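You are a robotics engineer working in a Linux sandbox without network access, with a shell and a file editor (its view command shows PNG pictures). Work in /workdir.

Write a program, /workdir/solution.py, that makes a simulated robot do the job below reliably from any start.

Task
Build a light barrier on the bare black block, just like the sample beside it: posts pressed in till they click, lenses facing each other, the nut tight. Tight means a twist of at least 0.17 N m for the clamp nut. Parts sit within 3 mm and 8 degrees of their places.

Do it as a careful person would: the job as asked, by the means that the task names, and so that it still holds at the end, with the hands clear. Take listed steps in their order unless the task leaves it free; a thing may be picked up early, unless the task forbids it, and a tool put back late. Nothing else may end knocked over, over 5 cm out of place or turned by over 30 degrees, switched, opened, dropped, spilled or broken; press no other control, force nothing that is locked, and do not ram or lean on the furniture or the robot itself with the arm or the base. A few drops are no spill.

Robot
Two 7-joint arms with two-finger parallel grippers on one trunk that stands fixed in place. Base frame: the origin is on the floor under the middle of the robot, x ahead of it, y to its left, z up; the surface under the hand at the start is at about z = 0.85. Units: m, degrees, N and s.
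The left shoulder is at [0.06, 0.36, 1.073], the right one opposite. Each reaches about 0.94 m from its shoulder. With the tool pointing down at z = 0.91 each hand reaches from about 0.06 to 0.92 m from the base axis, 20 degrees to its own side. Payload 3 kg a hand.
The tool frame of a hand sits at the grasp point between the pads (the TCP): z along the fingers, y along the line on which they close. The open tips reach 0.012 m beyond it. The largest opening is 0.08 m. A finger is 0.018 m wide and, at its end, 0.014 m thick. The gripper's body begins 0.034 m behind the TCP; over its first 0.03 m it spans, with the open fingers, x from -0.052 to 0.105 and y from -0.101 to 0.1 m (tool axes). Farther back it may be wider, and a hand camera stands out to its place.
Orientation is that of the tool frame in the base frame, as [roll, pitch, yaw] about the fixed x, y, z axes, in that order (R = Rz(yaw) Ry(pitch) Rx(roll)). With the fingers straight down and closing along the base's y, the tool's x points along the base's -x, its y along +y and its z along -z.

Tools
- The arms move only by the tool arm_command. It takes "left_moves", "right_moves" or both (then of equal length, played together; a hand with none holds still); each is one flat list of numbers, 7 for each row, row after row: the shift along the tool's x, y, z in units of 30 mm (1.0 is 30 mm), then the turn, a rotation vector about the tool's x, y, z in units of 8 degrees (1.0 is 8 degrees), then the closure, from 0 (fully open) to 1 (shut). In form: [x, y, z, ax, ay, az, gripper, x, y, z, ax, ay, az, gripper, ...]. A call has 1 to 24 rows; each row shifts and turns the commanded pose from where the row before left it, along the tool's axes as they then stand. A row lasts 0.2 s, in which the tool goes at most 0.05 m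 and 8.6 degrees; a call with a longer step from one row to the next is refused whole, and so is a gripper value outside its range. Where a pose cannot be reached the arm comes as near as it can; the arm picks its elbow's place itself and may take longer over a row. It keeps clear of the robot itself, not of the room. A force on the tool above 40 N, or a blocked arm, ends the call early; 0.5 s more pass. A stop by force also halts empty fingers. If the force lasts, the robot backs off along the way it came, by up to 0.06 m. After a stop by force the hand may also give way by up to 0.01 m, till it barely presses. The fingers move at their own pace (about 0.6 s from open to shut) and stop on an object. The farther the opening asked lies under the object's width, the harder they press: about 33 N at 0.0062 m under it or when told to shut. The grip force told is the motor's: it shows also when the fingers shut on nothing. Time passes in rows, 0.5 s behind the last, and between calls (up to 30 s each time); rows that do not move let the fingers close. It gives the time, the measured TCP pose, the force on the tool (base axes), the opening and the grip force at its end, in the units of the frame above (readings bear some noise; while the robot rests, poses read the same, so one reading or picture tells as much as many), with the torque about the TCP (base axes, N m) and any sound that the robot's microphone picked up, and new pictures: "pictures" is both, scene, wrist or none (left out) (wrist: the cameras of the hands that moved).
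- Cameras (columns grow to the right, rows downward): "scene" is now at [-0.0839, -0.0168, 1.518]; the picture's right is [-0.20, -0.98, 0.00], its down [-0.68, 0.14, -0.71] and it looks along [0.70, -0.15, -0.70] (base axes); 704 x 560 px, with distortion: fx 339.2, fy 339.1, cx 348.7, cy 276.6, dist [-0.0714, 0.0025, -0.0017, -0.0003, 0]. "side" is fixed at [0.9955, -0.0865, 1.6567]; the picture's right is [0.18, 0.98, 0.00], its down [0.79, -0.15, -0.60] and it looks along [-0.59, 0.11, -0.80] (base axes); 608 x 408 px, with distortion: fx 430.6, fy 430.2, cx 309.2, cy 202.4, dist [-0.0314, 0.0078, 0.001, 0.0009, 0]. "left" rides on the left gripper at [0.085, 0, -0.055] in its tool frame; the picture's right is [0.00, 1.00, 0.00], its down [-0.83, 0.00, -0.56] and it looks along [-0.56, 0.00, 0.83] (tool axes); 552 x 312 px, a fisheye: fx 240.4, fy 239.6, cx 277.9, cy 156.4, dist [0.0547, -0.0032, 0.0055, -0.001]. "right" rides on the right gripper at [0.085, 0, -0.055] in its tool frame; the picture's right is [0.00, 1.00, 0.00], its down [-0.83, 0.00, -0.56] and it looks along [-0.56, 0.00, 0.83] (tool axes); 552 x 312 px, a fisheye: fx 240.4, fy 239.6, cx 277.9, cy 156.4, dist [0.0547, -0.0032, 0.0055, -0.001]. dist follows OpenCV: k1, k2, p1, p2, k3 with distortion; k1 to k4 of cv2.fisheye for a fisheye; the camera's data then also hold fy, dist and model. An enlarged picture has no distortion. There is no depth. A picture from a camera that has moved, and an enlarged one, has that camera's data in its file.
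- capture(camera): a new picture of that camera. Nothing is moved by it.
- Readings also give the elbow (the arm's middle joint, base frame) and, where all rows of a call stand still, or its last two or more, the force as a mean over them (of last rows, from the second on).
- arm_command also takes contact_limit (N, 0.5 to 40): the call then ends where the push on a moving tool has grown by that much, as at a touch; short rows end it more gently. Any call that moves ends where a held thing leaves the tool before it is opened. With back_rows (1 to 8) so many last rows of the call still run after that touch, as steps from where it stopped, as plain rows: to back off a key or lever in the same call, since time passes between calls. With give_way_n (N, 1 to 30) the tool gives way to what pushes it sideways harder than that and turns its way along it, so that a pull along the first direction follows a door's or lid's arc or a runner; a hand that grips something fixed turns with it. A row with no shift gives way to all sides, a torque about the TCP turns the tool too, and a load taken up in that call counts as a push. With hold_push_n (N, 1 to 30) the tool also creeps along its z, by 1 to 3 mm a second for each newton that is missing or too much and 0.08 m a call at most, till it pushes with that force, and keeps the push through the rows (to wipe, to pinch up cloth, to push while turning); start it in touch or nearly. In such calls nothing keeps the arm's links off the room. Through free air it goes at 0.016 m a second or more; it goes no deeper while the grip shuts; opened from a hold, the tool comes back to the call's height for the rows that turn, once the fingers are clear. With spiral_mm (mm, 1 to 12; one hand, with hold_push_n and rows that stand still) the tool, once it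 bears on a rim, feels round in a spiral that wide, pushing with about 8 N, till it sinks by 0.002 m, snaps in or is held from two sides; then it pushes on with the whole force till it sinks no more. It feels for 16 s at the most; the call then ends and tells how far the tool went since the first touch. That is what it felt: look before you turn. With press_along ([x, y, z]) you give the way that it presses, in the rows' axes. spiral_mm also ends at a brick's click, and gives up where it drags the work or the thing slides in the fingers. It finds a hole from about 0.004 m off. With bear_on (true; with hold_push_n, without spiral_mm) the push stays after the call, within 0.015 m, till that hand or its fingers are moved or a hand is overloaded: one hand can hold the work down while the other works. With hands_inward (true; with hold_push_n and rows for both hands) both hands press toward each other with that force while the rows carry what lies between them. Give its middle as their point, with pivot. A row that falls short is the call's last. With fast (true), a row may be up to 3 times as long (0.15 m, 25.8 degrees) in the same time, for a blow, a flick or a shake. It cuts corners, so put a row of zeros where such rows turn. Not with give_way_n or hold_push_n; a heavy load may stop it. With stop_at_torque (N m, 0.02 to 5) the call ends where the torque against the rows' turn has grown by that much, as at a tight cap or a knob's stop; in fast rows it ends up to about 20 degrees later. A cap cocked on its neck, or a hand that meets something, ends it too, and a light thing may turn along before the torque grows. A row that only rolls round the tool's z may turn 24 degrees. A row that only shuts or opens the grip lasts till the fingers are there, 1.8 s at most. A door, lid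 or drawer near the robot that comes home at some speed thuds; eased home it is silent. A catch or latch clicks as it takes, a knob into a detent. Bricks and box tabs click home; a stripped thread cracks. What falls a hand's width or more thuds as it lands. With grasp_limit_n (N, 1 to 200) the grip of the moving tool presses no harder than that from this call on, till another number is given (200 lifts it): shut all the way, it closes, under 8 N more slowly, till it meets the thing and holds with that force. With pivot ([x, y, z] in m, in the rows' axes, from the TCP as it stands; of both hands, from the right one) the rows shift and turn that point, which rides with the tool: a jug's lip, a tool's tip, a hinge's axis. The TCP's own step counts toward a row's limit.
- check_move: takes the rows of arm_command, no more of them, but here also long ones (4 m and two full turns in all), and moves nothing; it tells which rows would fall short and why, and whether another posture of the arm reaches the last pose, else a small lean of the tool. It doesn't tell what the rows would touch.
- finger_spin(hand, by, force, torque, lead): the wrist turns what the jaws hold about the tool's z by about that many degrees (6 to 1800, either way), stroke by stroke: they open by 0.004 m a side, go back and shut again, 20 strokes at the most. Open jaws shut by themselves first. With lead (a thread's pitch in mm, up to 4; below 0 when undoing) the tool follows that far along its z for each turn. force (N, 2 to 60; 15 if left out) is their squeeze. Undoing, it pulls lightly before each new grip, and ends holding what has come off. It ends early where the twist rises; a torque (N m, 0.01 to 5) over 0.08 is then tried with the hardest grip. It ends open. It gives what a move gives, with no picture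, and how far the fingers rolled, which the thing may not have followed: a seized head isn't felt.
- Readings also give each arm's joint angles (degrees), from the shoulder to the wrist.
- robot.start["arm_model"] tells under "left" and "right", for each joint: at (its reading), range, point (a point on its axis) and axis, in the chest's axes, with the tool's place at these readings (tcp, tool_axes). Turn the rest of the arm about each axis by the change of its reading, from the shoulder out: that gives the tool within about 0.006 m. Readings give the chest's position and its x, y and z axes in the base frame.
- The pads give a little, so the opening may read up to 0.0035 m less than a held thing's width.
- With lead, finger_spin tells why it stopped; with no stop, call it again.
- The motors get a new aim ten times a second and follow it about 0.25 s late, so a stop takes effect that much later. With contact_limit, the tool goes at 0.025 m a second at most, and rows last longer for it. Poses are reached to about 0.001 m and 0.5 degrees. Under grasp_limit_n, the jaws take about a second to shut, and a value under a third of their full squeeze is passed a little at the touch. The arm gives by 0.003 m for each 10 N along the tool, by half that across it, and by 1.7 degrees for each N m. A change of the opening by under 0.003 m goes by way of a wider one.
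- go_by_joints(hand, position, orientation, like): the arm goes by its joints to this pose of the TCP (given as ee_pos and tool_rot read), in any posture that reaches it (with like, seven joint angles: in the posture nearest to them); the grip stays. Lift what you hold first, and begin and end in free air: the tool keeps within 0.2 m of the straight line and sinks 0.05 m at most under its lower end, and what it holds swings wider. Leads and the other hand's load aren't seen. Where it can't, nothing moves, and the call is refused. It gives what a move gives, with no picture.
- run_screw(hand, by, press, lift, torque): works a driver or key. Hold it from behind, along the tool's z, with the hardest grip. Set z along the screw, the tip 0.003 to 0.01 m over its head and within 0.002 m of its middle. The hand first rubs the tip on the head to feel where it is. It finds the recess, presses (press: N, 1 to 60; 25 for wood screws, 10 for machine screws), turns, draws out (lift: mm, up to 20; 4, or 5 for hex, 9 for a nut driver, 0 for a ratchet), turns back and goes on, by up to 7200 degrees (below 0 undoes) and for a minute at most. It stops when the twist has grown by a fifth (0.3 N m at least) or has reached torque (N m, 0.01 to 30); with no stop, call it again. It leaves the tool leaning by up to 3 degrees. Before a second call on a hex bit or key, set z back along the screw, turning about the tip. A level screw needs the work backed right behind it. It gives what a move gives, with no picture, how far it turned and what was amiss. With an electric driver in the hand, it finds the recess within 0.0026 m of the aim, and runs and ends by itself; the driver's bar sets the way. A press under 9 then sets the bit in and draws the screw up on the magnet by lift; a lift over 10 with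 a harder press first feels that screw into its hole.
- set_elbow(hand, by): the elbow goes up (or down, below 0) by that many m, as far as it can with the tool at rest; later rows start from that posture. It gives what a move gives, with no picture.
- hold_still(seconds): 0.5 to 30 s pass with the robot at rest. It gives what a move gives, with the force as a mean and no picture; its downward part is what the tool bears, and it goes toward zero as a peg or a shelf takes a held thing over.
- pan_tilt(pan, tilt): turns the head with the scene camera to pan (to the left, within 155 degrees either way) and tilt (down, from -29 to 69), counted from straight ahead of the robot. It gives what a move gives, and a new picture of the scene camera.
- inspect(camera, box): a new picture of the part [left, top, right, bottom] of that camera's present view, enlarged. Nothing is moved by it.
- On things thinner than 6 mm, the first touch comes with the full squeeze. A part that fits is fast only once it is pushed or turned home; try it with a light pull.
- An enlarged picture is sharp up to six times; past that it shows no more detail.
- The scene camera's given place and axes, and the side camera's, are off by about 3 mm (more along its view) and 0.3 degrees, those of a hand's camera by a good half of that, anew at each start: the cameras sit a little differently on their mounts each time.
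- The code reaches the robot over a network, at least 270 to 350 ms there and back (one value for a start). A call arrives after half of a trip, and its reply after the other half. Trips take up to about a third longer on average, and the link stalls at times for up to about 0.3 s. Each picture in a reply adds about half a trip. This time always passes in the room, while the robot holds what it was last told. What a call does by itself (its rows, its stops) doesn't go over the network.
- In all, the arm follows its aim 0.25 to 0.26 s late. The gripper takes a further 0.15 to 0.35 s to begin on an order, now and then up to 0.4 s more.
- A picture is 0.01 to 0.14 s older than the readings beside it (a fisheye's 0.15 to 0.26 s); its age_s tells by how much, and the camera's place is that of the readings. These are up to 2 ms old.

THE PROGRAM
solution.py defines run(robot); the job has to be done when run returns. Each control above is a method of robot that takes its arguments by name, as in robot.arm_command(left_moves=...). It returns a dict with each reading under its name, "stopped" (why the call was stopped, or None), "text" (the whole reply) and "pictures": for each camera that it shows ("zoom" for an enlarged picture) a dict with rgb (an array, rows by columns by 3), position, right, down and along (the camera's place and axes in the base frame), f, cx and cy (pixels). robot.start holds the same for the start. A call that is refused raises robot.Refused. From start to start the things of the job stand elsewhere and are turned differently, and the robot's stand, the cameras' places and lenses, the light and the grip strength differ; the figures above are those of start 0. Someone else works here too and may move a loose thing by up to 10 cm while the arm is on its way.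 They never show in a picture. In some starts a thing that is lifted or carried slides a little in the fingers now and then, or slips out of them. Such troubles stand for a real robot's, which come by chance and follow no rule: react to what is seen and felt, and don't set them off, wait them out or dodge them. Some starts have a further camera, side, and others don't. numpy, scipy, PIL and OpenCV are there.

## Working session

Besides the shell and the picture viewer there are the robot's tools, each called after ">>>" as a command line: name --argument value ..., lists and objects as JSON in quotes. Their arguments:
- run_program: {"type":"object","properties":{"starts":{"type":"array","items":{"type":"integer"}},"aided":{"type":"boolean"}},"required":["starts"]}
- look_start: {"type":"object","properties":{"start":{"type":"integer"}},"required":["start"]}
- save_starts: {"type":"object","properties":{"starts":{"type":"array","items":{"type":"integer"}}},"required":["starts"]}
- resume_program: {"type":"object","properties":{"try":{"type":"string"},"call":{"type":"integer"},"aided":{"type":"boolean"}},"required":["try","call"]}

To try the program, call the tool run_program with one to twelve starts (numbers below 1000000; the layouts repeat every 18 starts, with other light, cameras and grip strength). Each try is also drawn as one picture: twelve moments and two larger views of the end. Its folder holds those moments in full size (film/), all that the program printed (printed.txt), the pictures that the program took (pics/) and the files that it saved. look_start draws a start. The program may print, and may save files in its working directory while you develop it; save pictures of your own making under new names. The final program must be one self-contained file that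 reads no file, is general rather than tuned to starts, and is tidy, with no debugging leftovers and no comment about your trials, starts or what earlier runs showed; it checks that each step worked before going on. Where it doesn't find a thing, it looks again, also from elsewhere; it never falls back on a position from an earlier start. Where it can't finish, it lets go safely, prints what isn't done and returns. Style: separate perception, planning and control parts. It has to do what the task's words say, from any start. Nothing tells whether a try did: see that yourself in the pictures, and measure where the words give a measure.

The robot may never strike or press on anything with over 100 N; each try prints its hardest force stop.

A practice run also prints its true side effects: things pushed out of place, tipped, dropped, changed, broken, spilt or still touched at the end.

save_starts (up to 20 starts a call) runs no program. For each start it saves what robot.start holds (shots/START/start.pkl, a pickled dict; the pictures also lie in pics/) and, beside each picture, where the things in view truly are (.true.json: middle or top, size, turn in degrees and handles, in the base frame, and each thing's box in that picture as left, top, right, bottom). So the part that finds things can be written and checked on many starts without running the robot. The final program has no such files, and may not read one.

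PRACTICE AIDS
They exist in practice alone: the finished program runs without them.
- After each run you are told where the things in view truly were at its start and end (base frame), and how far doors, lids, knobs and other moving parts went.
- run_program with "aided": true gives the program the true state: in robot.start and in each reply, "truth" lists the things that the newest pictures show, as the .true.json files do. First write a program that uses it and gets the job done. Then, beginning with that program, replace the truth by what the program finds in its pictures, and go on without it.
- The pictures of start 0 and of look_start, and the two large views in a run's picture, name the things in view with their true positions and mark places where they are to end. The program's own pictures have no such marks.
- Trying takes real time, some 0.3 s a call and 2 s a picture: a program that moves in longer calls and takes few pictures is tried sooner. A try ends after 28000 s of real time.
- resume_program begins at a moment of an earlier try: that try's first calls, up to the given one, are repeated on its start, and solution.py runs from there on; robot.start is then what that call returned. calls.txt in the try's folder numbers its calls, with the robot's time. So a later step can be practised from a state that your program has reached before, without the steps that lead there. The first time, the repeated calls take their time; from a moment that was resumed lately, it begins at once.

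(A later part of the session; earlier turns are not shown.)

```bash
cd /workdir && cp -r src old/src_030 2>/dev/null; wc -l src/*; cat mk.sh; ls runs | tail -30; cat runs/030_start132/log.txt | head -150
```

```text
   246 src/a_kit.py
   709 src/b_see.py
   636 src/c_plan.py
   132 src/d_control.py
   605 src/e_job.py
  2328 total
#!/bin/sh
# ./mk.sh = final; ./mk.sh dev ['{POST: 1}'] = with logging [and drops by opening the fingers]
cd /workdir; cat src/a_kit.py src/b_see.py src/c_plan.py src/d_control.py src/e_job.py > solution.py
[ "$1" = dev ] && cat dev/wrap.py >> solution.py
[ -n "$2" ] && echo "SIMWANTED = $2" >> solution.py
python3 -m py_compile solution.py && wc -l solution.py; rm -rf __pycache__
024_start12
024_start13
024_start14
024_start17
024_start5
024_start8
025_start18
025_start19
025_start20
025_start21
025_start22
025_start23
025_start24
025_start25
025_start26
025_start27
025_start28
025_start29
030_start103
030_start112
030_start114
030_start121
030_start125
030_start132
030_start135
030_start137
030_start142
030_start149
030_start177
030_start25
   8.1 #6 search_block [547.  50.] -50 0.71
   8.1 #7 search_block [550.  50.] -45 0.81
   8.1 #8 search_block [550.  50.] -45 0.82
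   8.1 #9 search_block [550.  50.] -45 0.80
   8.1 #10 search_block [550.  50.] -45 0.82
   8.1 #10 find_base sample [550.  50.] -45
  23.5 #12 search_block [673.  77.] -55 0.66
  23.5 #13 search_block [673.  77.] -55 0.90
  23.5 #14 search_block [673.  77.] -55 0.93
  23.5 #15 search_block [673.  77.] -55 0.84
  23.5 #16 search_block [673.  77.] -55 0.94
  23.5 #16 find_base block [673.  77.] -55
  23.5 #16 fit_block [-0.6 -0.9 -0.   0.4 -0.   0. ] 0.58 n89 err [-5.1  2.   0. ] -0.6
  43.5 #19 locate_block [-1.3 -0.5  0.   0.7  0.  -0. ] 0.97 n150 err [-0.1  1.8  0. ] -0.3
  48.8 #21 locate_block [-0.3  2.3  0.   0.8 -0.   0. ] 0.95 n147 err [ 0.6 -0.7  0. ] -0.2
  51.9 #23 locate_block [-0.4 -0.   0.   0.9 -0.   0. ] 0.97 n150 err [-0.6 -1.4  0. ] -0.1
  51.9 #23 fit_camera_mount [ 1.  -0.3  0.3  1.1  1.8 -0.2] 0.97
  51.9 #23 fit_block [-1.2  1.2  0.  -0.2 -0.  -0. ] 0.97 n447 err [-0.4  0.3  0. ] -0.3
  65.5 #27 locate_block [ 0.6 -2.1 -0.   0.5 -0.   0. ] 0.77 n118 err [-2.8 -2.4  0. ] -0.5
  70.5 #29 locate_block [-1.1  0.8 -0.   0.5  0.   0. ] 0.72 n111 err [ 2.3 -2.1  0. ] -0.5
  74.8 #31 locate_block [ 0.3  0.8 -0.   0.3 -0.  -0. ] 0.68 n105 err [2.1 3.2 0. ] -0.7
  74.8 #31 fit_camera_mount [-1.4 -2.5 -3.4 -0.1 -0.4  0.5] 0.96
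  74.8 #31 fit_block [ 0.7 -3.7 -0.   0.4  0.  -0. ] 0.96 n443 err [-0.5  0.5  0. ] -0.3
  77.4 #33 search_block [550.  47.] -45 0.85
  77.4 #33 examine_sample [ 0.6 -0.8  0. ] -0.2['yellow', 'green', 'brass', 'clear', 'clear', 'red', 'blue']
  82.9 #36 search_holder [751. -55.] 135 0.74
  82.9 #37 search_holder [748. -55.] 135 0.80
  82.9 #38 search_holder [727. -34.] 135 0.62
  82.9 #39 search_holder [748. -55.] -50 0.81
  82.9 #40 search_holder [718. -31.] 165 0.55
  82.9 #40 find_base post holder [748. -55.] -50
  95.3 #42 survey yellow[486.8   5.2] green[ 660.  -141.5] brass[630.4 -28.8] red[700.8 -78.2] blue[850.8 -72.7]
  97.8 #44 take_stock shift [ 4.6 -1.5  0. ] bare 1186 block [-0.5  0.5  0. ] -0.3 ['right', 'left']
 104.6 #47 search_holder [751. -58.] -45 0.79
 104.6 #47 fit_holder 0.82 n146 err [-0.1 -0.1  0. ] 0.2
 112.2 #51 locate_part yellow n2 0.81 tilt 3
 112.2 #51 examine_part yellow face 0 tilt 0 err [-0.8 -0.5  0. ] -0.1
 112.2 #51 plan_step amplifier right cost 7.2 lean 0 tilt 0 at [ 0.  0. 30.] DRAG [-43.6 -41.2][482.6   2.7 859. ]
 148.0 #55 press (4,) snap False z 0.0
 152.4 #56     {'hold_push_n': 4}  ['heard: thud']
 152.4 #56 press (4,) snap False z 0.0
 153.8 #57 drag done
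 233.4 #101 TROUBLE survey the amplifier is nowhere to be seen
 233.4 #101 PRINT Trying again: the amplifier is nowhere to be seen.
 305.0 #140 TROUBLE survey the amplifier is nowhere to be seen
 305.0 #140 PRINT Trying again: the amplifier is nowhere to be seen.
 378.6 #179 TROUBLE survey the amplifier is nowhere to be seen
 378.6 #179 PRINT Trying again: the amplifier is nowhere to be seen.
 452.4 #218 TROUBLE survey the amplifier is nowhere to be seen
 452.4 #218 PRINT Trying again: the amplifier is nowhere to be seen.
 521.2 #257 TROUBLE survey the amplifier is nowhere to be seen
 521.2 #257 PRINT Trying again: the amplifier is nowhere to be seen.
 592.6 #296 TROUBLE survey the amplifier is nowhere to be seen
 592.6 #296 PRINT Trying again: the amplifier is nowhere to be seen.
 662.6 #335 TROUBLE survey the amplifier is nowhere to be seen
 662.6 #335 PRINT Trying again: the amplifier is nowhere to be seen.
 732.7 #374 TROUBLE survey the amplifier is nowhere to be seen
 732.7 #374 PRINT Trying again: the amplifier is nowhere to be seen.
 800.5 #413 TROUBLE survey the amplifier is nowhere to be seen
 800.5 #413 PRINT Trying again: the amplifier is nowhere to be seen.
 871.2 #452 TROUBLE survey the amplifier is nowhere to be seen
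 871.2 #452 Traceback (most recent call last):
  File "solution.py", line 2430, in dev_build
    try: _build(s)
         ~~~~~~^^^
  File "solution.py", line 2084, in build
    self.persist(self.mount, part, seat)
    ~~~~~~~~~~~~^^^^^^^^^^^^^^^^^^^^^^^^
  File "solution.py", line 2093, in persist
    return step(*arguments)
  File "solution.py", line 2373, in g
    try: r = f(*a, **k)
             ~^^^^^^^^^
  File "solution.py", line 2126, in mount
    sources = scout.sources_of(part)
  File "solution.py", line 1954, in sources_of
    return [self.examine_part(part)]
            ~~~~~~~~~~~~~~~~~^^^^^^
  File "solution.py", line 2373, in g
    try: r = f(*a, **k)
             ~^^^^^^^^^
  File "solution.py", line 1966, in examine_part
    self.survey([part], ruled_out)
    ~~~~~~~~~~~^^^^^^^^^^^^^^^^^^^
  File "solution.py", line 2373, in g
    try: r = f(*a, **k)
             ~^^^^^^^^^
  File "solution.py", line 1835, in survey
    raise Trouble(f'the {missing[0]} is nowhere to be seen')
<run_path>.Trouble: the amplifier is nowhere to be seen

 871.2 #452 PRINT Giving up: the amplifier is nowhere to be seen.
 878.0 #455 PRINT Not done: the amplifier is not in its place; the clamp strap is not in its place; the clamp nut is not in its place; the post is not in its place; the post is not in its place; the sender head is not in its place; the receiver head is not in its place; the nut is not tight.
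```

```bash
cd /workdir && cat src/c_plan.py
```

```text
# ======================================================================================
# Planning
# ======================================================================================

SHOULDERS = {'left': np.array([60, 360, 1073.0]), 'right': np.array([60, -360, 1073.0])}
MIRROR = {'left': 1, 'right': -1}
FINGERS_DOWN = frame(pitch=180)
CAMERA_MOUNT = frame(85, 0, -55, yaw=90, roll=-34.235)
UPPER_ARM, FOREARM = 326.6, 392.8
WIND_LIMIT = 147            # how far the last joint may turn from the middle of its range
BEND_LIMIT = -20            # how far the joint before it may bend back
STRETCH_LIMIT = 710         # how far the wrist may be from the shoulder
TILT_LIMIT = 72             # how far the fingers may point away from straight down
OPEN = 80.0
FINGERTIP = np.array([9, 14, 12])   # its outer corner when the fingers are shut
FINGER_ROOM = 12            # how much wider than a part the fingers open
NOWHERE = np.zeros((0, 3))


# ---- The arms and the hands ----------------------------------------------------------------

def tool_pose(x, y, z, heading, lean=0.0):
    """Fingers down and leaning towards `heading`, which is also the way the hand's camera looks."""
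    return frame(x, y, z, heading, -lean) @ FINGERS_DOWN


def parking_pose(side):
    return tool_pose(360, 430 * MIRROR[side], TABLE + 300, 0)


def ready_pose(side):
    return tool_pose(630, 150 * MIRROR[side], TABLE + 230, 0)


def easy_posture(side, tool):
    """Rough joint angles for a pose with the fingers down, with the elbow straight up."""
    return [-MIRROR[side] * bearing(side, tool[:3, 3]), 10, 0, 100, 0, 70, wind_of(side, tool) - 45]


def backed_off(tool, distance):
    """The pose from which the pads come down to this one without moving sideways."""
    return frame(*distance * unit([0, 0, 1] - tool[2, 1] * tool[:3, 1])) @ tool


def heading_of(tool):
    return np.degrees(np.arctan2(-tool[0, 1], tool[1, 1]))


def bearing(side, point):
    return np.degrees(np.arctan2(*(point[:2] - SHOULDERS[side][:2])[::-1]))


def wind_of(side, tool):
    """About how far the last joint stands from the middle of its range."""
    return wrap(MIRROR[side] * (heading_of(tool) - bearing(side, tool[:3, 3])) + 45)


def heading_at(side, point, wind):
    return bearing(side, point) + MIRROR[side] * (wind - 45)


def wrist_of(side, tool):
    """The way from the shoulder to the wrist, and how far the last joint is from the middle of its range."""
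    axis = tool[:3, 2]
    reach = tool[:3, 3] - 207 * axis - SHOULDERS[side]
    outward = reach - (reach @ axis) * axis
    outward /= norm(outward)
    roll = np.degrees(np.arctan2(-outward @ tool[:3, 1], -outward @ tool[:3, 0]))
    return reach - 88 * outward, max(abs(wrap(MIRROR[side] * roll + 45)), abs(wind_of(side, tool)))


def bend_of(wrist, tool):
    """About how far the fingers point inward from the line of the forearm, with the elbow straight up."""
    stretch = norm(wrist)
    dip = np.arccos((stretch ** 2 + FOREARM ** 2 - UPPER_ARM ** 2) / (2 * stretch * FOREARM))
    outward = np.arctan2(tool[:2, 2] @ wrist[:2] / norm(wrist[:2]), -tool[2, 2])
    return 78 - np.degrees(dip - np.arcsin(wrist[2] / stretch) + outward)


def strain(side, tool):
    """How awkward a pose is for an arm: 0 where it is easy, infinite where it is out of reach."""
    wrist, wind = wrist_of(side, tool)
    stretch, tilt = norm(wrist), 180 - tilt_of(tool)
    if not 235 < stretch < STRETCH_LIMIT or wind > WIND_LIMIT or tilt > TILT_LIMIT:
        return np.inf
    bend = bend_of(wrist, tool)
    if bend < BEND_LIMIT:
        return np.inf
    return (max(stretch - 680, 270 - stretch, 0) / 25 + max(wind - 125, 0) / 20 + max(10 - bend, 0) / 8
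            + tilt / 45 + max(tilt - 45, 0) / 8)


def hand_boxes(opening, stroke=0):
    """The room that a hand takes up, as (low, high) corners in the tool's frame: fingers, then body.

    The fingers may open further by `stroke`.
    """
    shut, wide = opening / 2, (opening + stroke) / 2
    fingers = [((-9, shut, -10), (9, wide + 14, 12)), ((-11, shut, -34), (11, wide + 26, -10))]
    fingers += [((x0, -y1, z0), (x1, -y0, z1)) for (x0, y0, z0), (x1, y1, z1) in fingers]
    body = [((-22, -103, -60), (22, 103, -36)), ((-30, -103, -105), (30, 103, -60)), ((-53, -21, -105), (0, 21, -38)),
            ((65, -16, -80), (106, 16, -34)), ((0, -7, -105), (80, 7, -60)), ((-65, -65, -295), (65, 65, -105))]
    return np.array(fingers + body, float)


def headroom(pose, boxes):
    """How high above the table the lowest corner of these boxes is."""
    return pose[2, 3] + np.minimum(boxes[:, 0] * pose[2, :3], boxes[:, 1] * pose[2, :3]).sum(1).min() - TABLE


def clears_table(tool, boxes):
    return headroom(tool, boxes[:4]) >= 0.9 and headroom(tool, boxes[4:]) >= 3.5


def gaps(points, pose, boxes):
    """The least distance, up to 15, from the points to each of the boxes given in the frame `pose`."""
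    local = np.float32(pose[:3, :3].T @ points.T - (pose[:3, 3] @ pose[:3, :3])[:, None])
    lows, highs = np.float32(boxes).transpose(1, 0, 2)[..., None]
    local = local[:, ((local > lows.min(0) - 15) & (local < highs.max(0) + 15)).all(0)]
    local = np.ascontiguousarray(local)
    outside = local - np.clip(local, lows, highs)
    return np.sqrt((outside * outside).sum(1).min(1, initial=15 ** 2))


def awkwardness(side, tool, width, obstacles, margin, stroke=FINGER_ROOM):
    """How awkward it is to come down to this pose round a part; infinite if it cannot be done.

    The fingers would like to keep `margin` away from the obstacles.
    """
    boxes = hand_boxes(width, stroke)
    if not clears_table(tool, boxes):
        return np.inf
    cost = max(strain(side, tool), strain(side, raised(tool, max(TABLE + 125 - tool[2, 3], 0))))
    leaning = tool[2, 2] > -0.999
    for height in (0, 15, 30, 50) if leaning else (0,):
        if cost == np.inf:
            return cost
        room = gaps(obstacles, backed_off(tool, height), boxes)
        if room[:4].min() < 1.2 or room[4:].min() < 3.5:
            return np.inf
        if height == 0:
            tips, body = headroom(tool, boxes[:4]), min(headroom(tool, boxes[4:]), *room[4:])
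            cost += max(3 - tips, 0) / 4 + max(10 - body, 0) / 3 + max(margin - room[:4].min(), 0) ** 2 / 5
    if leaning and norm(obstacles - SHOULDERS[side] - wrist_of(side, tool)[0], axis=1).min() < 100:
        return np.inf
    return cost


# ---- The things on the table ---------------------------------------------------------------

def surface(box, spacing=5.0):
    """Points on the faces of a box."""
    points = grid(*(np.linspace(low, high, int((high - low) / spacing) + 2) for low, high in zip(*box)))
    return points[(np.isclose(points, box[0]) | np.isclose(points, box[1])).any(1)]


BLOCK_POINTS = np.concatenate([surface(BLOCK, 7), *map(surface, BLOCK_FITTINGS)])
HOLDER_POINTS = np.concatenate([surface(HOLDER), *map(surface, HOLDER_FITTINGS)])
PART_POINTS = {part: surface(part.box) for part in (*COLOURED_PARTS, POST)}


@dataclass
class World:
    """What is known of the things on the table."""
    block: np.ndarray = None
    sample: np.ndarray = None
    holder: np.ndarray = None
    design: tuple = DESIGN                                      # the sample's parts and their seats
    mounted: list = field(default_factory=list)                 # those of them that are on the block
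    loose: dict = field(default_factory=dict)                   # part: its pose; a post only if out of the holder
    stocked: list = field(default_factory=lambda: list(HOLDER_SEATS))
    clutter: np.ndarray = field(default_factory=NOWHERE.copy)   # points on other things
    bare_table: np.ndarray = field(default_factory=NOWHERE.copy)
    mishaps: list = field(default_factory=list)                 # poses of the tool at which a step failed

    def placed(self, but=None):
        """Every part that is not in a hand, with its pose, but for the one at the pose `but`."""
        parts = list(self.loose.items())
        for base, seats in ((self.block, self.mounted), (self.sample, self.design),
                            (self.holder, [(POST, seat) for seat in self.stocked])):
            parts += [(part, base @ seat) for part, seat in seats if base is not None]
        return [(part, pose) for part, pose in parts if but is None or apart(pose, but) > 2]

    def bases(self):
        """The pose, the body, the fittings and the points of the block, the sample and the holder."""
        shapes = [(BLOCK, BLOCK_FITTINGS, BLOCK_POINTS)] * 2 + [(HOLDER, HOLDER_FITTINGS, HOLDER_POINTS)]
        return [(pose, *shape) for pose, shape in zip((self.block, self.sample, self.holder), shapes)
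                if pose is not None]

    def obstacles(self, but=None):
        return np.concatenate([self.clutter, *(carry(pose, points) for pose, *_, points in self.bases()),
                               *(carry(pose, PART_POINTS[part]) for part, pose in self.placed(but))])

    def controller(self):
        """Points on top of the controller."""
        return self.clutter[self.clutter[:, 2] > TABLE + 120]

    def solids(self, but):
        """The corners of the parts, the fittings, the sample, and the controller with its plugs."""
        solids = [carry(pose, corners_of(box)) for pose, _, fittings, _ in self.bases() for box in fittings]
        solids += [carry(pose, part.hull) for part, pose in self.placed(but)]
        solids.append(carry(self.sample, corners_of(BLOCK + [[-2, -2, 0], [2, 2, 0]])))
        surround = np.concatenate([ring(0, 0, 0, 25, 8), ring(0, 0, -95, 65, 8), ring(0, 0, -130, 65, 8)])
        return solids + [(self.controller()[:, None] + surround).reshape(-1, 3)] * bool(len(self.controller()))

    def opaque_parts(self, but=None):
        return [carry(pose, part.hull) for part, pose in self.placed(but) if part is not POST]

    def rivals(self, part):
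        """The corners of the other parts that have about the colour of this loose one."""
        return [carry(pose, other.hull) for other, pose in self.placed(self.loose.get(part))
                if other is part or {other, part} == {AMPLIFIER, NUT}]

    def take(self, part, pose):
        """Notes that the part at this pose is now in a hand."""
        if self.loose.pop(part, None) is None:
            self.stocked = [seat for seat in self.stocked if apart(self.holder @ seat, pose) > 10]


# ---- Routes and views ----------------------------------------------------------------------

def between(side, start, end, step=40.0, turn=8.0):
    """Poses on the straight way from `start` to `end`, turning the way that the wrist allows."""
    winds = wind_of(side, start), wind_of(side, end)
    leans = [Rotation.from_matrix((frame(yaw=-heading_of(pose)) @ pose)[:3, :3]) for pose in (start, end)]
    change = (leans[1] * leans[0].inv()).as_rotvec()
    swing = MIRROR[side] * (winds[1] - winds[0]) + bearing(side, end[:3, 3]) - bearing(side, start[:3, 3])
    if apart(start, end) < 60 and twist(start, end) < 20:
        swing = wrap(swing)
    count = int(max(apart(start, end) / step, (abs(swing) + np.degrees(norm(change))) / turn)) + 1
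    poses = []
    for share in np.arange(1, count + 1) / count:
        pose = frame(*(start[:3, 3] + share * (end[:3, 3] - start[:3, 3])), heading_of(start) + share * swing)
        pose[:3, :3] = pose[:3, :3] @ (Rotation.from_rotvec(share * change) * leans[0]).as_matrix()
        poses.append(pose)
    return poses


def through(side, corners, step, turn):
    """Poses on the way through the corners. Each corner comes twice, so that the arm does not cut it."""
    poses = [corners[0]]
    for corner in corners[1:]:
        if apart(poses[-1], corner) > 0.5 or twist(poses[-1], corner) > 0.5:
            poses += between(side, poses[-1], corner, step, turn) + [corner]
    return poses


def plan_route(side, start, goal, obstacles, opening, load=None):
    """Waypoints up, across and down, as low as is clear of things.

    `load` is the part in the hand and its pose in the tool's frame.
    """
    boxes = hand_boxes(opening)

    def clear(tool):
        shapes = [(tool, boxes)] + ([(tool @ load[1], load[0].box[None])] if load else [])
        return all(headroom(*shape) > 20 and gaps(obstacles, *shape).min() > 11 for shape in shapes)

    def overstretch(corners):
        return max(norm(wrist_of(side, pose)[0]) for pose in through(side, corners, 20, 8)) - STRETCH_LIMIT - 3

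    inward = unit(SHOULDERS[side][:2] - (start[:2, 3] + goal[:2, 3]) / 2)
    for height in min(start[2, 3], goal[2, 3]) + np.arange(0, 260, 8):
        first, last = (raised(pose, max(height - pose[2, 3], 0)) for pose in (start, goal))
        if clear(first) and clear(last):
            bends = [frame(*bend * inward) for bend in (0, 30, 60, 100, 150)]
            ways = [[first, bend @ first, bend @ last, last] for bend in bends]
            corners = next((way for way in ways if overstretch(way) < 0), ways[-1])
            if all(map(clear, through(side, corners, 12, 7))):
                return [start, *corners, goal]
    raise Trouble(f'there is no clear way for the {side} hand')


def viewpoints(side, point, heading, height, obstacles):
    """Yields (tool, cost) for the poses, turned by steps from `heading`, from which a hand sees a point."""
    boxes = hand_boxes(OPEN)
    inward = unit(SHOULDERS[side][:2] - point[:2])
    others = obstacles[norm(obstacles - point, axis=1) > 30] - point
    for turn, back in itertools.product(range(-180, 180, 15), (0, 25, 50, 75, 100, 130, -30, -60)):
        tool = tool_pose(*(point[:2] + back * inward), point[2] + height, heading + turn)
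        while gaps(obstacles, tool, boxes).min() < 12:
            tool = raised(tool, 8)
        camera = tool @ CAMERA_MOUNT
        right, down, ahead = carry(inv(camera), point)
        if (abs(right) < 0.5 * ahead and -0.3 < down / ahead < 0.33
                and max(strain(side, tool), strain(side, raised(tool, 30))) < np.inf):
            sight = unit(camera[:3, 3] - point)
            depth = others @ sight
            blocking = np.sum((depth > 0) & (norm(others - depth[:, None] * sight, axis=1) < 12))
            yield tool, abs(back) + 100 * bool(blocking) + min(blocking, 60)


def best_view(side, views):
    tool, _ = min(views, key=lambda view: view[1], default=(None, None))
    if tool is None:
        raise NoView(f'the {side} hand cannot get a view')
    return tool


def plan_look(side, point, heading, height, obstacles):
    """A pose, turned as nearly to `heading` as may be, from which a hand sees the point."""
    return best_view(side, ((tool, cost + abs(wrap(heading_of(tool) - heading)))
                            for tool, cost in viewpoints(side, point, heading, height, obstacles)))


def plan_fresh_look(side, now, point, height, obstacles, pictures):
    """A pose, not far for the wrist from `now`, from which a hand sees a point otherwise than in the pictures."""
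    def staleness(tool):
        sight = unit((tool @ CAMERA_MOUNT)[:3, 3] - point)
< truncated lines 312-364 >
...      across = min(width * cos + length * sin, (width + 18 * sin) / cos)
        square = not skew and width < np.ptp(body[:, 1]) + 0.5
        flank = body[body[:, 1] > body[:, 1].max() - 1, 2].max()    # how high its side reaches above the core
        room = max(np.ptp(body[:, 0]) / 2 - 4.5, 4) if square else 0 if skew else 4
        depths = [depth for depth in DEPTHS if depth + flank >= 4.5 and hull[:, 2].min() < -depth - 1]
        for shift, depth, lean in itertools.product([at for at in SHIFTS if abs(at) <= room], depths, LEANS):
            height = 12 * np.cos(np.radians(lean)) + 9 * abs(np.sin(np.radians(lean))) - depth
            tool = tool_pose(shift, hull[:, 1].max() - width / 2, height, skew, lean)
            cost = (across / 15 + 12 / (depth + flank) + abs(shift) / 6 + (abs(lean) + 5 * bool(lean)) / 12
                    + 4 * (not square) + abs(skew) / 10)
            if carry(inv(tool), hull)[:, 2].min() > -33 and across + 6 < OPEN:
                grasps.append(Grasp(inv(laid) @ tool, across, cost, square, bool(skew)))
    return sorted(grasps, key=lambda grasp: grasp.cost)


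def seating_grasps(part, face):
    """Those ways to hold a part on this face in which it could be stood upright."""
    grasps = [grasp for lying_on in {0, face} for grasp in grasps_of(part, lying_on)
              if grasp.square and tilt_of(grasp.in_part) > 180 - TILT_LIMIT
              and tilt_of(FACES[face] @ grasp.in_part) > 180 - TILT_LIMIT]
    return sorted(grasps, key=lambda grasp: grasp.cost)


@dataclass
class Transfer:
    side: str
    grasp: Grasp
    source: np.ndarray
    target: np.ndarray
    cost: float
    final: bool = False     # the target is the part's seat
    dragged: bool = False   # the fingers stay shut and draw the part along under their tips


def cheapest(transfers):
    return min(filter(None, transfers), key=lambda transfer: transfer.cost, default=None)


def varied(holds, count=10):
    """The cheapest holds that differ in the hand or in the way it points, the plainest grasp first."""
    kept = []
    for hold in sorted(holds, key=lambda hold: hold[2]):
        if len(kept) < count and all(hold[0] != side or twist(hold[1].in_part, grasp.in_part) > 10
                                     for side, grasp, *_ in kept):
            kept.append(hold)
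    return sorted(kept, key=lambda hold: hold[1].cost)


def alike(part, pose):
    """The poses that put a part in the same place."""
    turns = {NUT: range(0, 360, 45), POST: (0, 180)}.get(part, (0,))
    return [pose @ frame(yaw=turn) for turn in turns]


def sits_in(part, pose, seat, play):
    """Whether a part stands in its seat, or at most `play` above it."""
    x, y, z = (pose - seat)[:3, 3]
    askew = tilt_of(pose) if part is NUT else twist(pose, nearest(pose, alike(part, seat)))
    return np.hypot(x, y) < 2.5 and -2 < z < play and askew < 4 + play


def free_spots(world, obstacles, near, count):
    """Bare places on the table, some way apart and well away from tall things, the nearest first."""
    room = np.where(obstacles[:, 2] > TABLE + 70, 100, 42)
    chosen = []
    for spot in world.bare_table[np.argsort(norm(world.bare_table - near, axis=1))]:
        if (len(chosen) < count and all(norm(spot - other) > 35 for other in chosen)
                and np.all(norm(obstacles[:, :2] - spot[:2], axis=1) > room)):
            chosen.append(spot)
    return chosen


def toppled(part, turn):
    """The turn in which a part comes to rest if it is let go in this one, or None if that is unsure."""
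    pitches = np.arange(-120, 121)
    x, _, z = carry(turn, part.hull - part.centre).T
    slopes = np.diff((np.outer(np.sin(np.radians(pitches)), x) - np.outer(np.cos(np.radians(pitches)), z)).max(1))
    rests = []
    for start in (114, 126):
        way = 1 if slopes[start] < 0 else -1
        rests.append(pitches[start] + way * np.argmax(way * slopes[start::way] > 0))
    return frame(pitch=max(rests)) @ turn if np.ptp(rests) < 3 else None


@functools.lru_cache(None)
def tumbles(part, face, grasp):
    """Lists (turn, drop, cost): ways to let a part go so far tipped that it comes to rest nearer to upright."""
    ways, boxes = [], hand_boxes(0)
    for tool in () if grasp.skew else TIPPINGS:
        turn = tool @ inv(grasp.in_part)
        turn[:3, 3] = 0
        tool = part.laid(turn) @ grasp.in_part
        drop = max(4.5 - headroom(tool, boxes[4:]), 1.5 - headroom(tool, boxes[:4]), 0)
        landing = toppled(part, turn) if drop < 13 else None
        if landing is not None and (tilt_of(landing) < 5 or tilt_of(landing) < tilt_of(FACES[face]) - 60):
            ways.append((turn, drop, 4 + twist(turn, landing) / 15 + drop / 4 + tilt_of(landing) / 9))
    return ways


class Move:
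    """Works out how to take a part from where it lies towards its seat."""

    def __init__(self, part, source, seat, world, side_costs):
        self.part, self.source, self.seat, self.world, self.side_costs = part, source, seat, world, side_costs
        self.face = face_of(source)
        self.yaw = yaw_of(part.levelled(source) @ inv(FACES[self.face]))
        self.obstacles = world.obstacles(but=source)

    def cost_at(self, side, tool, width, margin, stroke=FINGER_ROOM):
        """How awkward a pose is, and all the more if it has failed before."""
        cost = awkwardness(side, tool, width, self.obstacles, margin, stroke)
        if cost < np.inf:
            cost += 4 * sum(apart(tool, other) < 15 and twist(tool, other) < 25 for other in self.world.mishaps) ** 2
        return cost

    def holds(self, pose, grasps, margin):
        """Yields (side, grasp, cost) for each way to have the fingers round the part at `pose`."""
        for grasp, (side, side_cost) in itertools.product(grasps, self.side_costs.items()):
            cost = side_cost + grasp.cost + self.cost_at(side, pose @ grasp.in_part, grasp.width, margin)
            if cost < np.inf:
                yield side, grasp, cost

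    def best_transfer(self, source, holds, targets, margin):
        """The easiest way to take the part from `source` to one of `targets` with one of the holds, or None."""
        best = Transfer(None, None, source, None, np.inf)
        for side, grasp, cost in holds:
            if grasp.cost >= best.cost:
                break
            for target in targets if cost < best.cost else ():
                place = target @ grasp.in_part
                total = (cost + self.cost_at(side, place, grasp.width, margin)
                         + abs(wind_of(side, place) - wind_of(side, source @ grasp.in_part)) / 400)
                if total < best.cost:
                    best = Transfer(side, grasp, source, target, total)
        return best if best.side else None

    def direct(self):
        """A transfer straight to the seat, or None."""
        picks = self.holds(self.source, seating_grasps(self.part, self.face), 6)
        transfer = self.best_transfer(self.source, picks, alike(self.part, self.seat), 2.4)
        return transfer and replace(transfer, final=True)

    def detour(self):
        """A transfer to a bare place from where the way is easier, or None. Its cost covers all the way."""
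        picks = list(self.holds(self.source, grasps_of(self.part, self.face), 6))
        spots = free_spots(self.world, self.obstacles, (self.source[:3, 3] + self.seat[:3, 3]) / 2, 16)
        return cheapest([self.relay(varied(picks), spots), self.tumble(picks, spots) if self.face else None])

    def ways_on(self):
        """The holds by which the part could go on if it lay free, with the cost of all but taking it."""
        lying = self.part.laid(FACES[self.face])

        def usable(grasps):
            return [grasp for grasp in grasps if clears_table(lying @ grasp.in_part, hand_boxes(grasp.width))]

        ways = [hold for seat in alike(self.part, self.seat)[:2]
                for hold in varied(self.holds(seat, usable(seating_grasps(self.part, self.face)), 2.4))]
        ways += varied([(side, grasp, side_cost + grasp.cost + extra + 3) for side, side_cost in self.side_costs.items()
                        for grasp in usable(grasps_of(self.part, self.face) if self.face else ())
                        for _, _, extra in tumbles(self.part, self.face, grasp)], 4)
        return sorted(ways, key=lambda way: way[2])

    def relay(self, picks, spots):
        """Lays the part down on the same face, where it is easiest to go on with."""
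        ways, best = self.ways_on(), None
        for spot, yaw in itertools.product(spots, range(0, 360, 30)):
            first = self.best_transfer(self.source, picks, [self.part.laid(FACES[self.face], spot, yaw)], 6)
            for side, grasp, cost in ways if first else ():
                if best and first.cost + cost + 0.3 > best.cost:
                    break
                cost += first.cost + self.cost_at(side, first.target @ grasp.in_part, grasp.width, 6)
                if cost + 0.3 < (best.cost if best else np.inf):
                    best = replace(first, cost=cost)
        return best

    def tumble(self, picks, spots):
        """Tips the part on to a face that is nearer to upright."""
        ways = [(side, grasp, cost + extra, turn, drop) for side, grasp, cost in picks
                for turn, drop, extra in tumbles(self.part, self.face, grasp)]
        return cheapest(
            self.best_transfer(self.source, [(side, grasp, cost)], [
                raised(self.part.laid(turn, spot, yaw), drop) for spot in spots for yaw in range(0, 360, 30)], 12)
            for side, grasp, cost, turn, drop in varied(ways, 6))

    def ways_out(self):
        """Yields (shift, cost) for the ways to slide the part, on its level, to where it can be grasped."""
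        part, source = self.part, self.source
        grasps = [grasp for grasp in grasps_of(part, self.face) if not grasp.skew]
        grasps = grasps[::len(grasps) // 120 + 1]
        bottom = carry(source, part.hull)[:, 2].min()
        walls, core = self.obstacles[self.obstacles[:, 2] > bottom + 2.5], part.box[None] + [[1.5], [-1.5]]
        for direction in carry(frame(yaw=self.yaw), ring(0, 0, 0, 1, 16)):
            for length in range(4, 81, 4):
                target = frame(*length * direction) @ source
                borne = bottom < TABLE + 20 or on_block(part.middle(target), self.world.block, 8)
                if not borne or gaps(walls, target, core).min() == 0:
                    break
                if length in (8, 16, 28, 44, 60, 80):
                    costs = [cost for *_, cost in itertools.islice(self.holds(target, grasps, 8), 8)]
                    if costs:
                        yield length * direction, length / 25 + min(costs)

    def touches(self):
        """Yields (side, tool, cost) for the ways to set the shut fingertips on top of the part."""
        part, source = self.part, self.source
        middle, body = part.middle(source), carry(source, surface([part.corners.min(0), part.corners.max(0)]))
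        spots = carry(source, part.centre + 0.35 * np.ptp(part.corners, axis=0) * grid(*[(-1, 0, 1)] * 3))
        leans = [(0, 0), *itertools.product((12, 24, 36), range(0, 360, 45))]
        for spot, turn, (lean, way) in itertools.product(spots[spots[:, 2] > middle[2] + 1], range(0, 360, 30), leans):
            top = body[norm((body - spot)[:, :2], axis=1) < (6 if lean else 15), 2].max()
            tool = tool_pose(*spot[:2], top, self.yaw + turn + way, lean) @ frame(yaw=way)
            tool = tool @ frame(*np.sign(tool[2, :3].round(2)) * FINGERTIP)
            for side, side_cost in self.side_costs.items():
                cost = side_cost + norm((spot - middle)[:2]) / 6 + lean / 12 + self.cost_at(side, tool, 0, 4, 0)
                if cost < np.inf:
                    yield side, tool, cost

    def drag(self):
        """A way to draw the part out of a tight spot, or None."""
        touches, best = sorted(self.touches(), key=lambda touch: touch[2]), None
        ways_out = sorted(self.ways_out() if touches else (), key=lambda way: way[1])
        for (shift, rest), (side, tool, cost) in itertools.product(ways_out, touches[:150]):
            if cost + rest < (best.cost if best else np.inf):
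                way = [frame(*share * shift) @ tool for share in np.linspace(0, 1, int(norm(shift) / 15) + 2)[1:]]
                cost += rest + max(self.cost_at(side, pose, 0, 4, 0) for pose in way)
                if cost < (best.cost if best else np.inf):
                    touch = Grasp(inv(self.source) @ tool, width=0, cost=0, square=False, skew=False)
                    best = Transfer(side, touch, self.source, frame(*shift) @ self.source, cost, dragged=True)
        return best


def plan_step(part, sources, seat, world, side_costs):
    """The next transfer that brings a part from one of the sources towards its seat."""
    moves = [Move(part, source, seat, world, side_costs) for source in sources]
    best = cheapest(move.direct() for move in moves)
    if best is None or best.cost > 11:
        detour = cheapest(move.detour() for move in moves)
        best = detour if best is None or detour and detour.cost + 2 < best.cost else best
    if best is None or best.cost > 30:
        best = cheapest(move.drag() for move in moves) or best
    if best is None:
        raise Trouble(f'there is no way to take hold of the {part.name}')
    return best


def plan_put_down(side, tool, load, width, world):
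    """A pose on the bare table at which to be rid of the part in a hand, or None."""
    part, held = load
    obstacles = world.obstacles()
    spots = free_spots(world, obstacles, tool[:3, 3], 12)
    for drop, face in itertools.product((0, 6, 12, 24), FACES):
        targets = [raised(part.laid(face, spot, yaw), drop) for spot in spots for yaw in range(0, 360, 30)]
        costs = [awkwardness(side, target @ inv(held), width, obstacles, 12) + apart(target, tool) / 100
                 + abs(wind_of(side, target @ inv(held)) - wind_of(side, tool)) / 200 for target in targets]
        if min(costs, default=np.inf) < np.inf:
            return targets[int(np.argmin(costs))]
    return None


def plan_nut_grip(stroke, world, side_costs):
    """The side and the pose with which to begin a clockwise stroke on the nut."""
    nut = world.block @ NUT_SEAT
    obstacles, place = world.obstacles(but=nut), carry(nut, (0, 0, NUT_GRIP))
    options = []
    for side, wind in itertools.product(side_costs, range(-140, 141, 10)):
        start = tool_pose(*place, heading_at(side, place, wind))
        costs = [awkwardness(side, start @ frame(yaw=angle), NUT_WIDTH - 2, obstacles, 6)
                 for angle in np.linspace(0, stroke, stroke // 10 + 1)]
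        options.append((max(costs) + side_costs[side], side, start))
    cost, side, start = min(options, key=lambda option: option[0])
    if cost == np.inf:
        raise Trouble('there is no room to turn the nut')
    return side, start
```

```bash
cd /workdir && sed -n 305,370p src/c_plan.py; cat src/a_kit.py
```

```text
                            for tool, cost in viewpoints(side, point, heading, height, obstacles)))


def plan_fresh_look(side, now, point, height, obstacles, pictures):
    """A pose, not far for the wrist from `now`, from which a hand sees a point otherwise than in the pictures."""
    def staleness(tool):
        sight = unit((tool @ CAMERA_MOUNT)[:3, 3] - point)
        return 400 * max([0.7 - norm(sight - unit(picture.eye - point)) for picture in pictures] + [0])

    def effort(tool):
        return abs(wind_of(side, tool) - wind_of(side, now)) / 10 + abs(wind_of(side, tool)) / 8

    return best_view(side, ((tool, cost + staleness(tool) + effort(tool))
                            for tool, cost in viewpoints(side, point, heading_of(now), height, obstacles)))


def search_places(world, middle):
    """Places on the table round a point, in widening rings. The inner ones come twice."""
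    inner = [middle, *ring(*middle, 110, 6)]
    table = np.concatenate([world.bare_table, *(carry(pose, points) for pose, *_, points in world.bases())])
    return [place for place in [middle, *inner, *ring(*middle, 220, 11), *inner]
            if norm((table - place)[:, :2], axis=1).min() < 60
            and norm((world.controller() - place)[:, :2], axis=1).min(initial=99) > 50]


def quarters(area):
    """Four overlapping pieces of an area."""
    halves = [((low, low + 0.6 * (high - low)), (high - 0.6 * (high - low), high)) for low, high in area]
    return list(itertools.product(*halves))


# ---- Grasps and transfers ------------------------------------------------------------------

LEANS = (0, 8, -8, 15, -15, 22, -22, 29, -29, 35, -35, 43, -43)
DEPTHS = (8, 6, 4.5, 3, 1, -2)      # how far the fingertips reach below a part's core
SHIFTS = (0, 4, -4, 8, -8, 15, -15, 22, -22)
SKEWS = (0, 20, -20, 35, -35)
TIPPINGS = [tool_pose(0, 0, 0, 0, lean) for lean in (22, 29, 35, 47, -43, -49, -55, -61, -68)]


@dataclass(frozen=True, eq=False)
class Grasp:
    in_part: np.ndarray     # the tool's pose in the part's frame
    width: float
    cost: float
    square: bool            # the pads lie flat on the part's body, so that it can be placed exactly
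    skew: bool              # they meet its edges, which only serves to fetch it out of a corner


@functools.lru_cache(None)
def grasps_of(part, face):
    """The ways to hold a part that lies on this face, the plainest first."""
    is_round = part is NUT and face in (0, 5)
    grasps = []
    for turn, skew in itertools.product(range(0, 360, 30 if is_round else 90), SKEWS[:1 if is_round else None]):
        laid = frame(yaw=turn) @ FACES[face] @ frame(*-np.array(part.core))
        body, hull = carry(laid, part.corners), carry(laid, part.hull)
        length, width, _ = np.ptp(hull, axis=0)
        cos, sin = np.cos(np.radians(skew)), abs(np.sin(np.radians(skew)))
        across = min(width * cos + length * sin, (width + 18 * sin) / cos)
        square = not skew and width < np.ptp(body[:, 1]) + 0.5
        flank = body[body[:, 1] > body[:, 1].max() - 1, 2].max()    # how high its side reaches above the core
        room = max(np.ptp(body[:, 0]) / 2 - 4.5, 4) if square else 0 if skew else 4
        depths = [depth for depth in DEPTHS if depth + flank >= 4.5 and hull[:, 2].min() < -depth - 1]
        for shift, depth, lean in itertools.product([at for at in SHIFTS if abs(at) <= room], depths, LEANS):
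            height = 12 * np.cos(np.radians(lean)) + 9 * abs(np.sin(np.radians(lean))) - depth
"""Builds the light barrier on the bare block after the sample beside it.

The file has five parts: the drawing of the kit, perception, planning, control and the job.
Lengths are in mm and angles in degrees; only the calls to the robot use metres.
"""
import contextlib
import copy
import functools
import itertools
from dataclasses import dataclass, field, replace

import cv2
import numpy as np
from numpy.linalg import inv, norm
from scipy.ndimage import map_coordinates
from scipy.spatial.transform import Rotation


class Trouble(Exception):
    """A step did not work."""


class Hopeless(Exception):
    """A step did not work, and there is no sense in trying it again."""


class NoView(Trouble):
    """A hand cannot get to where it would see a place."""


# ======================================================================================
# Geometry and the drawing of the kit
# ======================================================================================

def frame(x=0.0, y=0.0, z=0.0, yaw=0.0, pitch=0.0, roll=0.0):
    """A pose as a 4 x 4 matrix."""
    pose = np.eye(4)
    if yaw or pitch or roll:
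        pose[:3, :3] = Rotation.from_euler('xyz', [roll, pitch, yaw], degrees=True).as_matrix()
    pose[:3, 3] = x, y, z
    return pose


def frames(places, rotations):
    """Many poses at once."""
    poses = np.tile(np.eye(4), (len(places), 1, 1))
    poses[:, :3, :3], poses[:, :3, 3] = rotations.as_matrix(), places
    return poses


def carry(pose, points):
    """Points given in the frame `pose`, as seen from outside it."""
    return np.asarray(points, float) @ pose[:3, :3].T + pose[:3, 3]


def unit(vector):
    return vector / norm(vector)


def wrap(angle, period=360.0):
    return (angle + period / 2) % period - period / 2


def yaw_of(pose):
    return np.degrees(np.arctan2(pose[1, 0], pose[0, 0]))


def apart(one, other):
    """The distance between the origins of two poses."""
    return norm(one[:3, 3] - other[:3, 3])


def tilt_of(pose):
    """How far a pose's z is from straight up."""
    return np.degrees(np.arccos(np.clip(pose[2, 2], -1, 1)))


def twist(one, other):
    """The angle between two poses."""
    return np.degrees(Rotation.from_matrix(one[:3, :3].T @ other[:3, :3]).magnitude())


def nearest(pose, others):
    """Of several poses, the one that is turned most like this one."""
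    return min(others, key=lambda other: twist(pose, other))


def raised(pose, height):
    return frame(z=height) @ pose


def around(point, radius):
    """The square of the table round a point, as the ranges of x and y."""
    return tuple((at - radius, at + radius) for at in point[:2])


def grid(xs, ys, zs):
    return np.array(list(itertools.product(xs, ys, zs)), float)


def column(x, y, top, length, width, bottom=0.0):
    """An upright box, as its (low, high) corners."""
    return np.array([(x - length / 2, y - width / 2, bottom), (x + length / 2, y + width / 2, top)])


def corners_of(box):
    return grid(*zip(*box))


def edges_of(box):
    return np.array([(one, other) for one, other in itertools.combinations(corners_of(box), 2)
                     if (one != other).sum() == 1])


def bevelled(size, bevel):
    """The corners of a bevelled box that stands on its origin."""
    signs = grid((-1, 1), (-1, 1), (-1, 1))
    half = np.array(size) / 2
    faces = [signs * (half - np.array(bevel) * (np.arange(3) != axis)) for axis in range(3)]
    return np.concatenate(faces) + [0, 0, half[2]]


def ring(x, y, z, radius, count=24):
    angles = np.linspace(0, 2 * np.pi, count, endpoint=False)
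    return np.stack([x + radius * np.cos(angles), y + radius * np.sin(angles), np.full(count, z)], 1)


TABLE = 850.0

# The six ways to lay a box down. The first is upright, the last upside down.
FACES = (frame(), frame(roll=90), frame(roll=-90), frame(pitch=90), frame(pitch=-90), frame(roll=180))


def face_of(pose):
    """The number of the face that is most nearly underneath."""
    return int(np.argmax([face[2, :3] @ pose[2, :3] for face in FACES]))


@dataclass(frozen=True, eq=False)
class Part:
    """A loose part. Its origin is the middle of its underside."""
    name: str
    colour: str
    corners: np.ndarray     # of its body
    period: float           # its outline repeats after this turn
    core: tuple             # the point that the pads should have between them
    nose: np.ndarray        # the corners of a lens, a gland, a hub or a tenon
    marks: tuple = ()       # (pose, radius) of round spots that stand out from a face; z points out of it

    def hull(self):
        return np.concatenate([self.corners, self.nose])

    def coloured(self):
        """The corners of what has its colour. Of the noses, only the nut's hub has."""
        return self.hull if self.colour == 'brass' else self.corners

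    def box(self):
        return np.array([self.hull.min(0), self.hull.max(0)])

    def centre(self):
        """The middle of its body."""
        return (self.corners.min(0) + self.corners.max(0)) / 2

    def middle(self, pose):
        return carry(pose, self.centre)

    def resting(self, pose):
        """This pose, moved up or down till the part touches the table."""
        return raised(pose, TABLE - carry(pose, self.hull)[:, 2].min())

    def laid(self, turn, spot=(0, 0), yaw=0):
        """The pose of the part, turned by `turn` and then by `yaw`, on a spot of the table."""
        return self.resting(frame(*spot[:2], 0, yaw) @ turn @ frame(*-self.centre))

    def levelled(self, pose):
        """The nearest pose in which the part lies flat on the table."""
        face = FACES[face_of(pose)]
        turn = pose @ inv(face)
        yaw = np.degrees(np.arctan2(turn[1, 0] - turn[0, 1], turn[0, 0] + turn[1, 1]))
        return self.laid(face, self.middle(pose), yaw)

    def settled(self, pose):
        """A measured pose, made exact if the part lies flat on the table or on the block."""
        if self.period < 90:    # it is round, so let its y be level
            pose = pose @ frame(yaw=np.degrees(np.arctan2(pose[2, 1], pose[2, 0])))
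        flats = [raised(self.levelled(pose), level) for level in (0, BLOCK[1, 2])]
        return next((flat for flat in flats if twist(flat, pose) < 6 and apart(flat, pose) < 3), pose)

    def look_alikes(self, pose):
        """The poses in which its body has the same outline."""
        turns = range(0, 360, self.period) if self.period >= 90 else (0,)
        return [pose @ frame(*self.centre, yaw=turn, roll=flip) @ frame(*-self.centre)
                for flip in (0, 180) for turn in turns]


def head(name, colour):
    return Part(name, colour, bevelled((16, 16, 20), (0.6, 0.6, 0.7)), 90, (0, 0, 12),
                corners_of(column(11.5, 0, 18, 7, 8, 10)), ((frame(8, 0, 14, pitch=90), 4), (frame(roll=180), 4)))


AMPLIFIER = Part('amplifier', 'yellow', bevelled((40, 27, 18), (1, 1, 1)), 180, (0, 0, 9),
                 corners_of(column(-24.5, 0, 13, 9, 8, 5)),
                 ((frame(-15.5, 8.5, 18), 1.7), (frame(-20, 0, 9, pitch=-90), 4)))
STRAP = Part('clamp strap', 'green', bevelled((63, 18, 9), (1.5, 1.5, 0)), 180, (0, 0, 4.5),
             np.zeros((0, 3)), ((frame(22.5, 0, 9), 4), (frame(22.5, 0, 0, roll=180), 4)))
NUT = Part('clamp nut', 'brass', np.concatenate([ring(0, 0, 5.8, 12), ring(0, 0, 14.9, 12)]), 15, (0, 0, 9),
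           ring(0, 0, 0, 7.2), ((frame(z=15), 3.4), (frame(roll=180), 3.4)))
POST = Part('post', 'clear', corners_of(column(0, 0, 52, 12, 16)), 180, (0, 0, 30),
            corners_of(column(0, 0, 61, 8, 8, 52)))
HEADS = SENDER, RECEIVER = head('sender head', 'red'), head('receiver head', 'blue')
COLOURED_PARTS = (AMPLIFIER, STRAP, NUT, SENDER, RECEIVER)

WORK_AREA = ((190, 960), (-370, 430))
KIT_REACH = 400             # how far from the block a loose part may lie
BLOCK = column(0, 0, 28, 130, 80)
POCKET, STUD, PIN = (-20, -18), (17, -18), (43, -18)
SOCKETS = ((-40, 22), (40, 22))
COLLAR_TOP = 46
RIMS = ((*POCKET, 34, 45.9, 32.85), (*SOCKETS[0], 37, 18.5, 22.5), (*SOCKETS[1], 37, 18.5, 22.5))
BLOCK_FITTINGS = [column(*shape, 28) for shape in (
    *RIMS, (*STUD, COLLAR_TOP, 12, 12), (*PIN, COLLAR_TOP, 12, 12), (*STUD, 68, 6, 6), (*PIN, 57, 6, 6))]
HOLDER = column(0, 0, 8, 90, 44)
HOLDER_SEATS = (frame(-24, 0, 8), frame(24, 0, 8))
HOLDER_RIMS = [(*seat[:2, 3], 20, 20, 24) for seat in HOLDER_SEATS]
HOLDER_FITTINGS = [column(*rim, 8) for rim in HOLDER_RIMS]

# Where the parts belong, in the block's frame. A lens points along its head's x.
AMPLIFIER_SEAT = frame(*POCKET, 28)
STRAP_SEAT = frame(20.5, -18, COLLAR_TOP)
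NUT_SEAT = frame(*STUD, 55)
POST_SEATS = tuple(frame(*socket, 28) for socket in SOCKETS)
HEAD_SEATS = (frame(*SOCKETS[0], 80), frame(*SOCKETS[1], 80, yaw=180))

# The parts and their seats in the order of building. The sample tells which way round the amplifier and the heads go.
DESIGN = ((AMPLIFIER, AMPLIFIER_SEAT), (STRAP, STRAP_SEAT), (NUT, NUT_SEAT),
          *zip((POST, POST), POST_SEATS), *zip(HEADS, HEAD_SEATS))

# How far each part sinks from where it begins to engage. The nut then still has its thread before it.
ENTRY = {AMPLIFIER: 6, STRAP: 22, NUT: 7, POST: 9, SENDER: 9, RECEIVER: 9}
THREAD_LENGTH = 6
NUT_WIDTH = 23.6
NUT_GRIP = 18               # the tool's height above the nut's seat at which the fingertips pass over the pin
```

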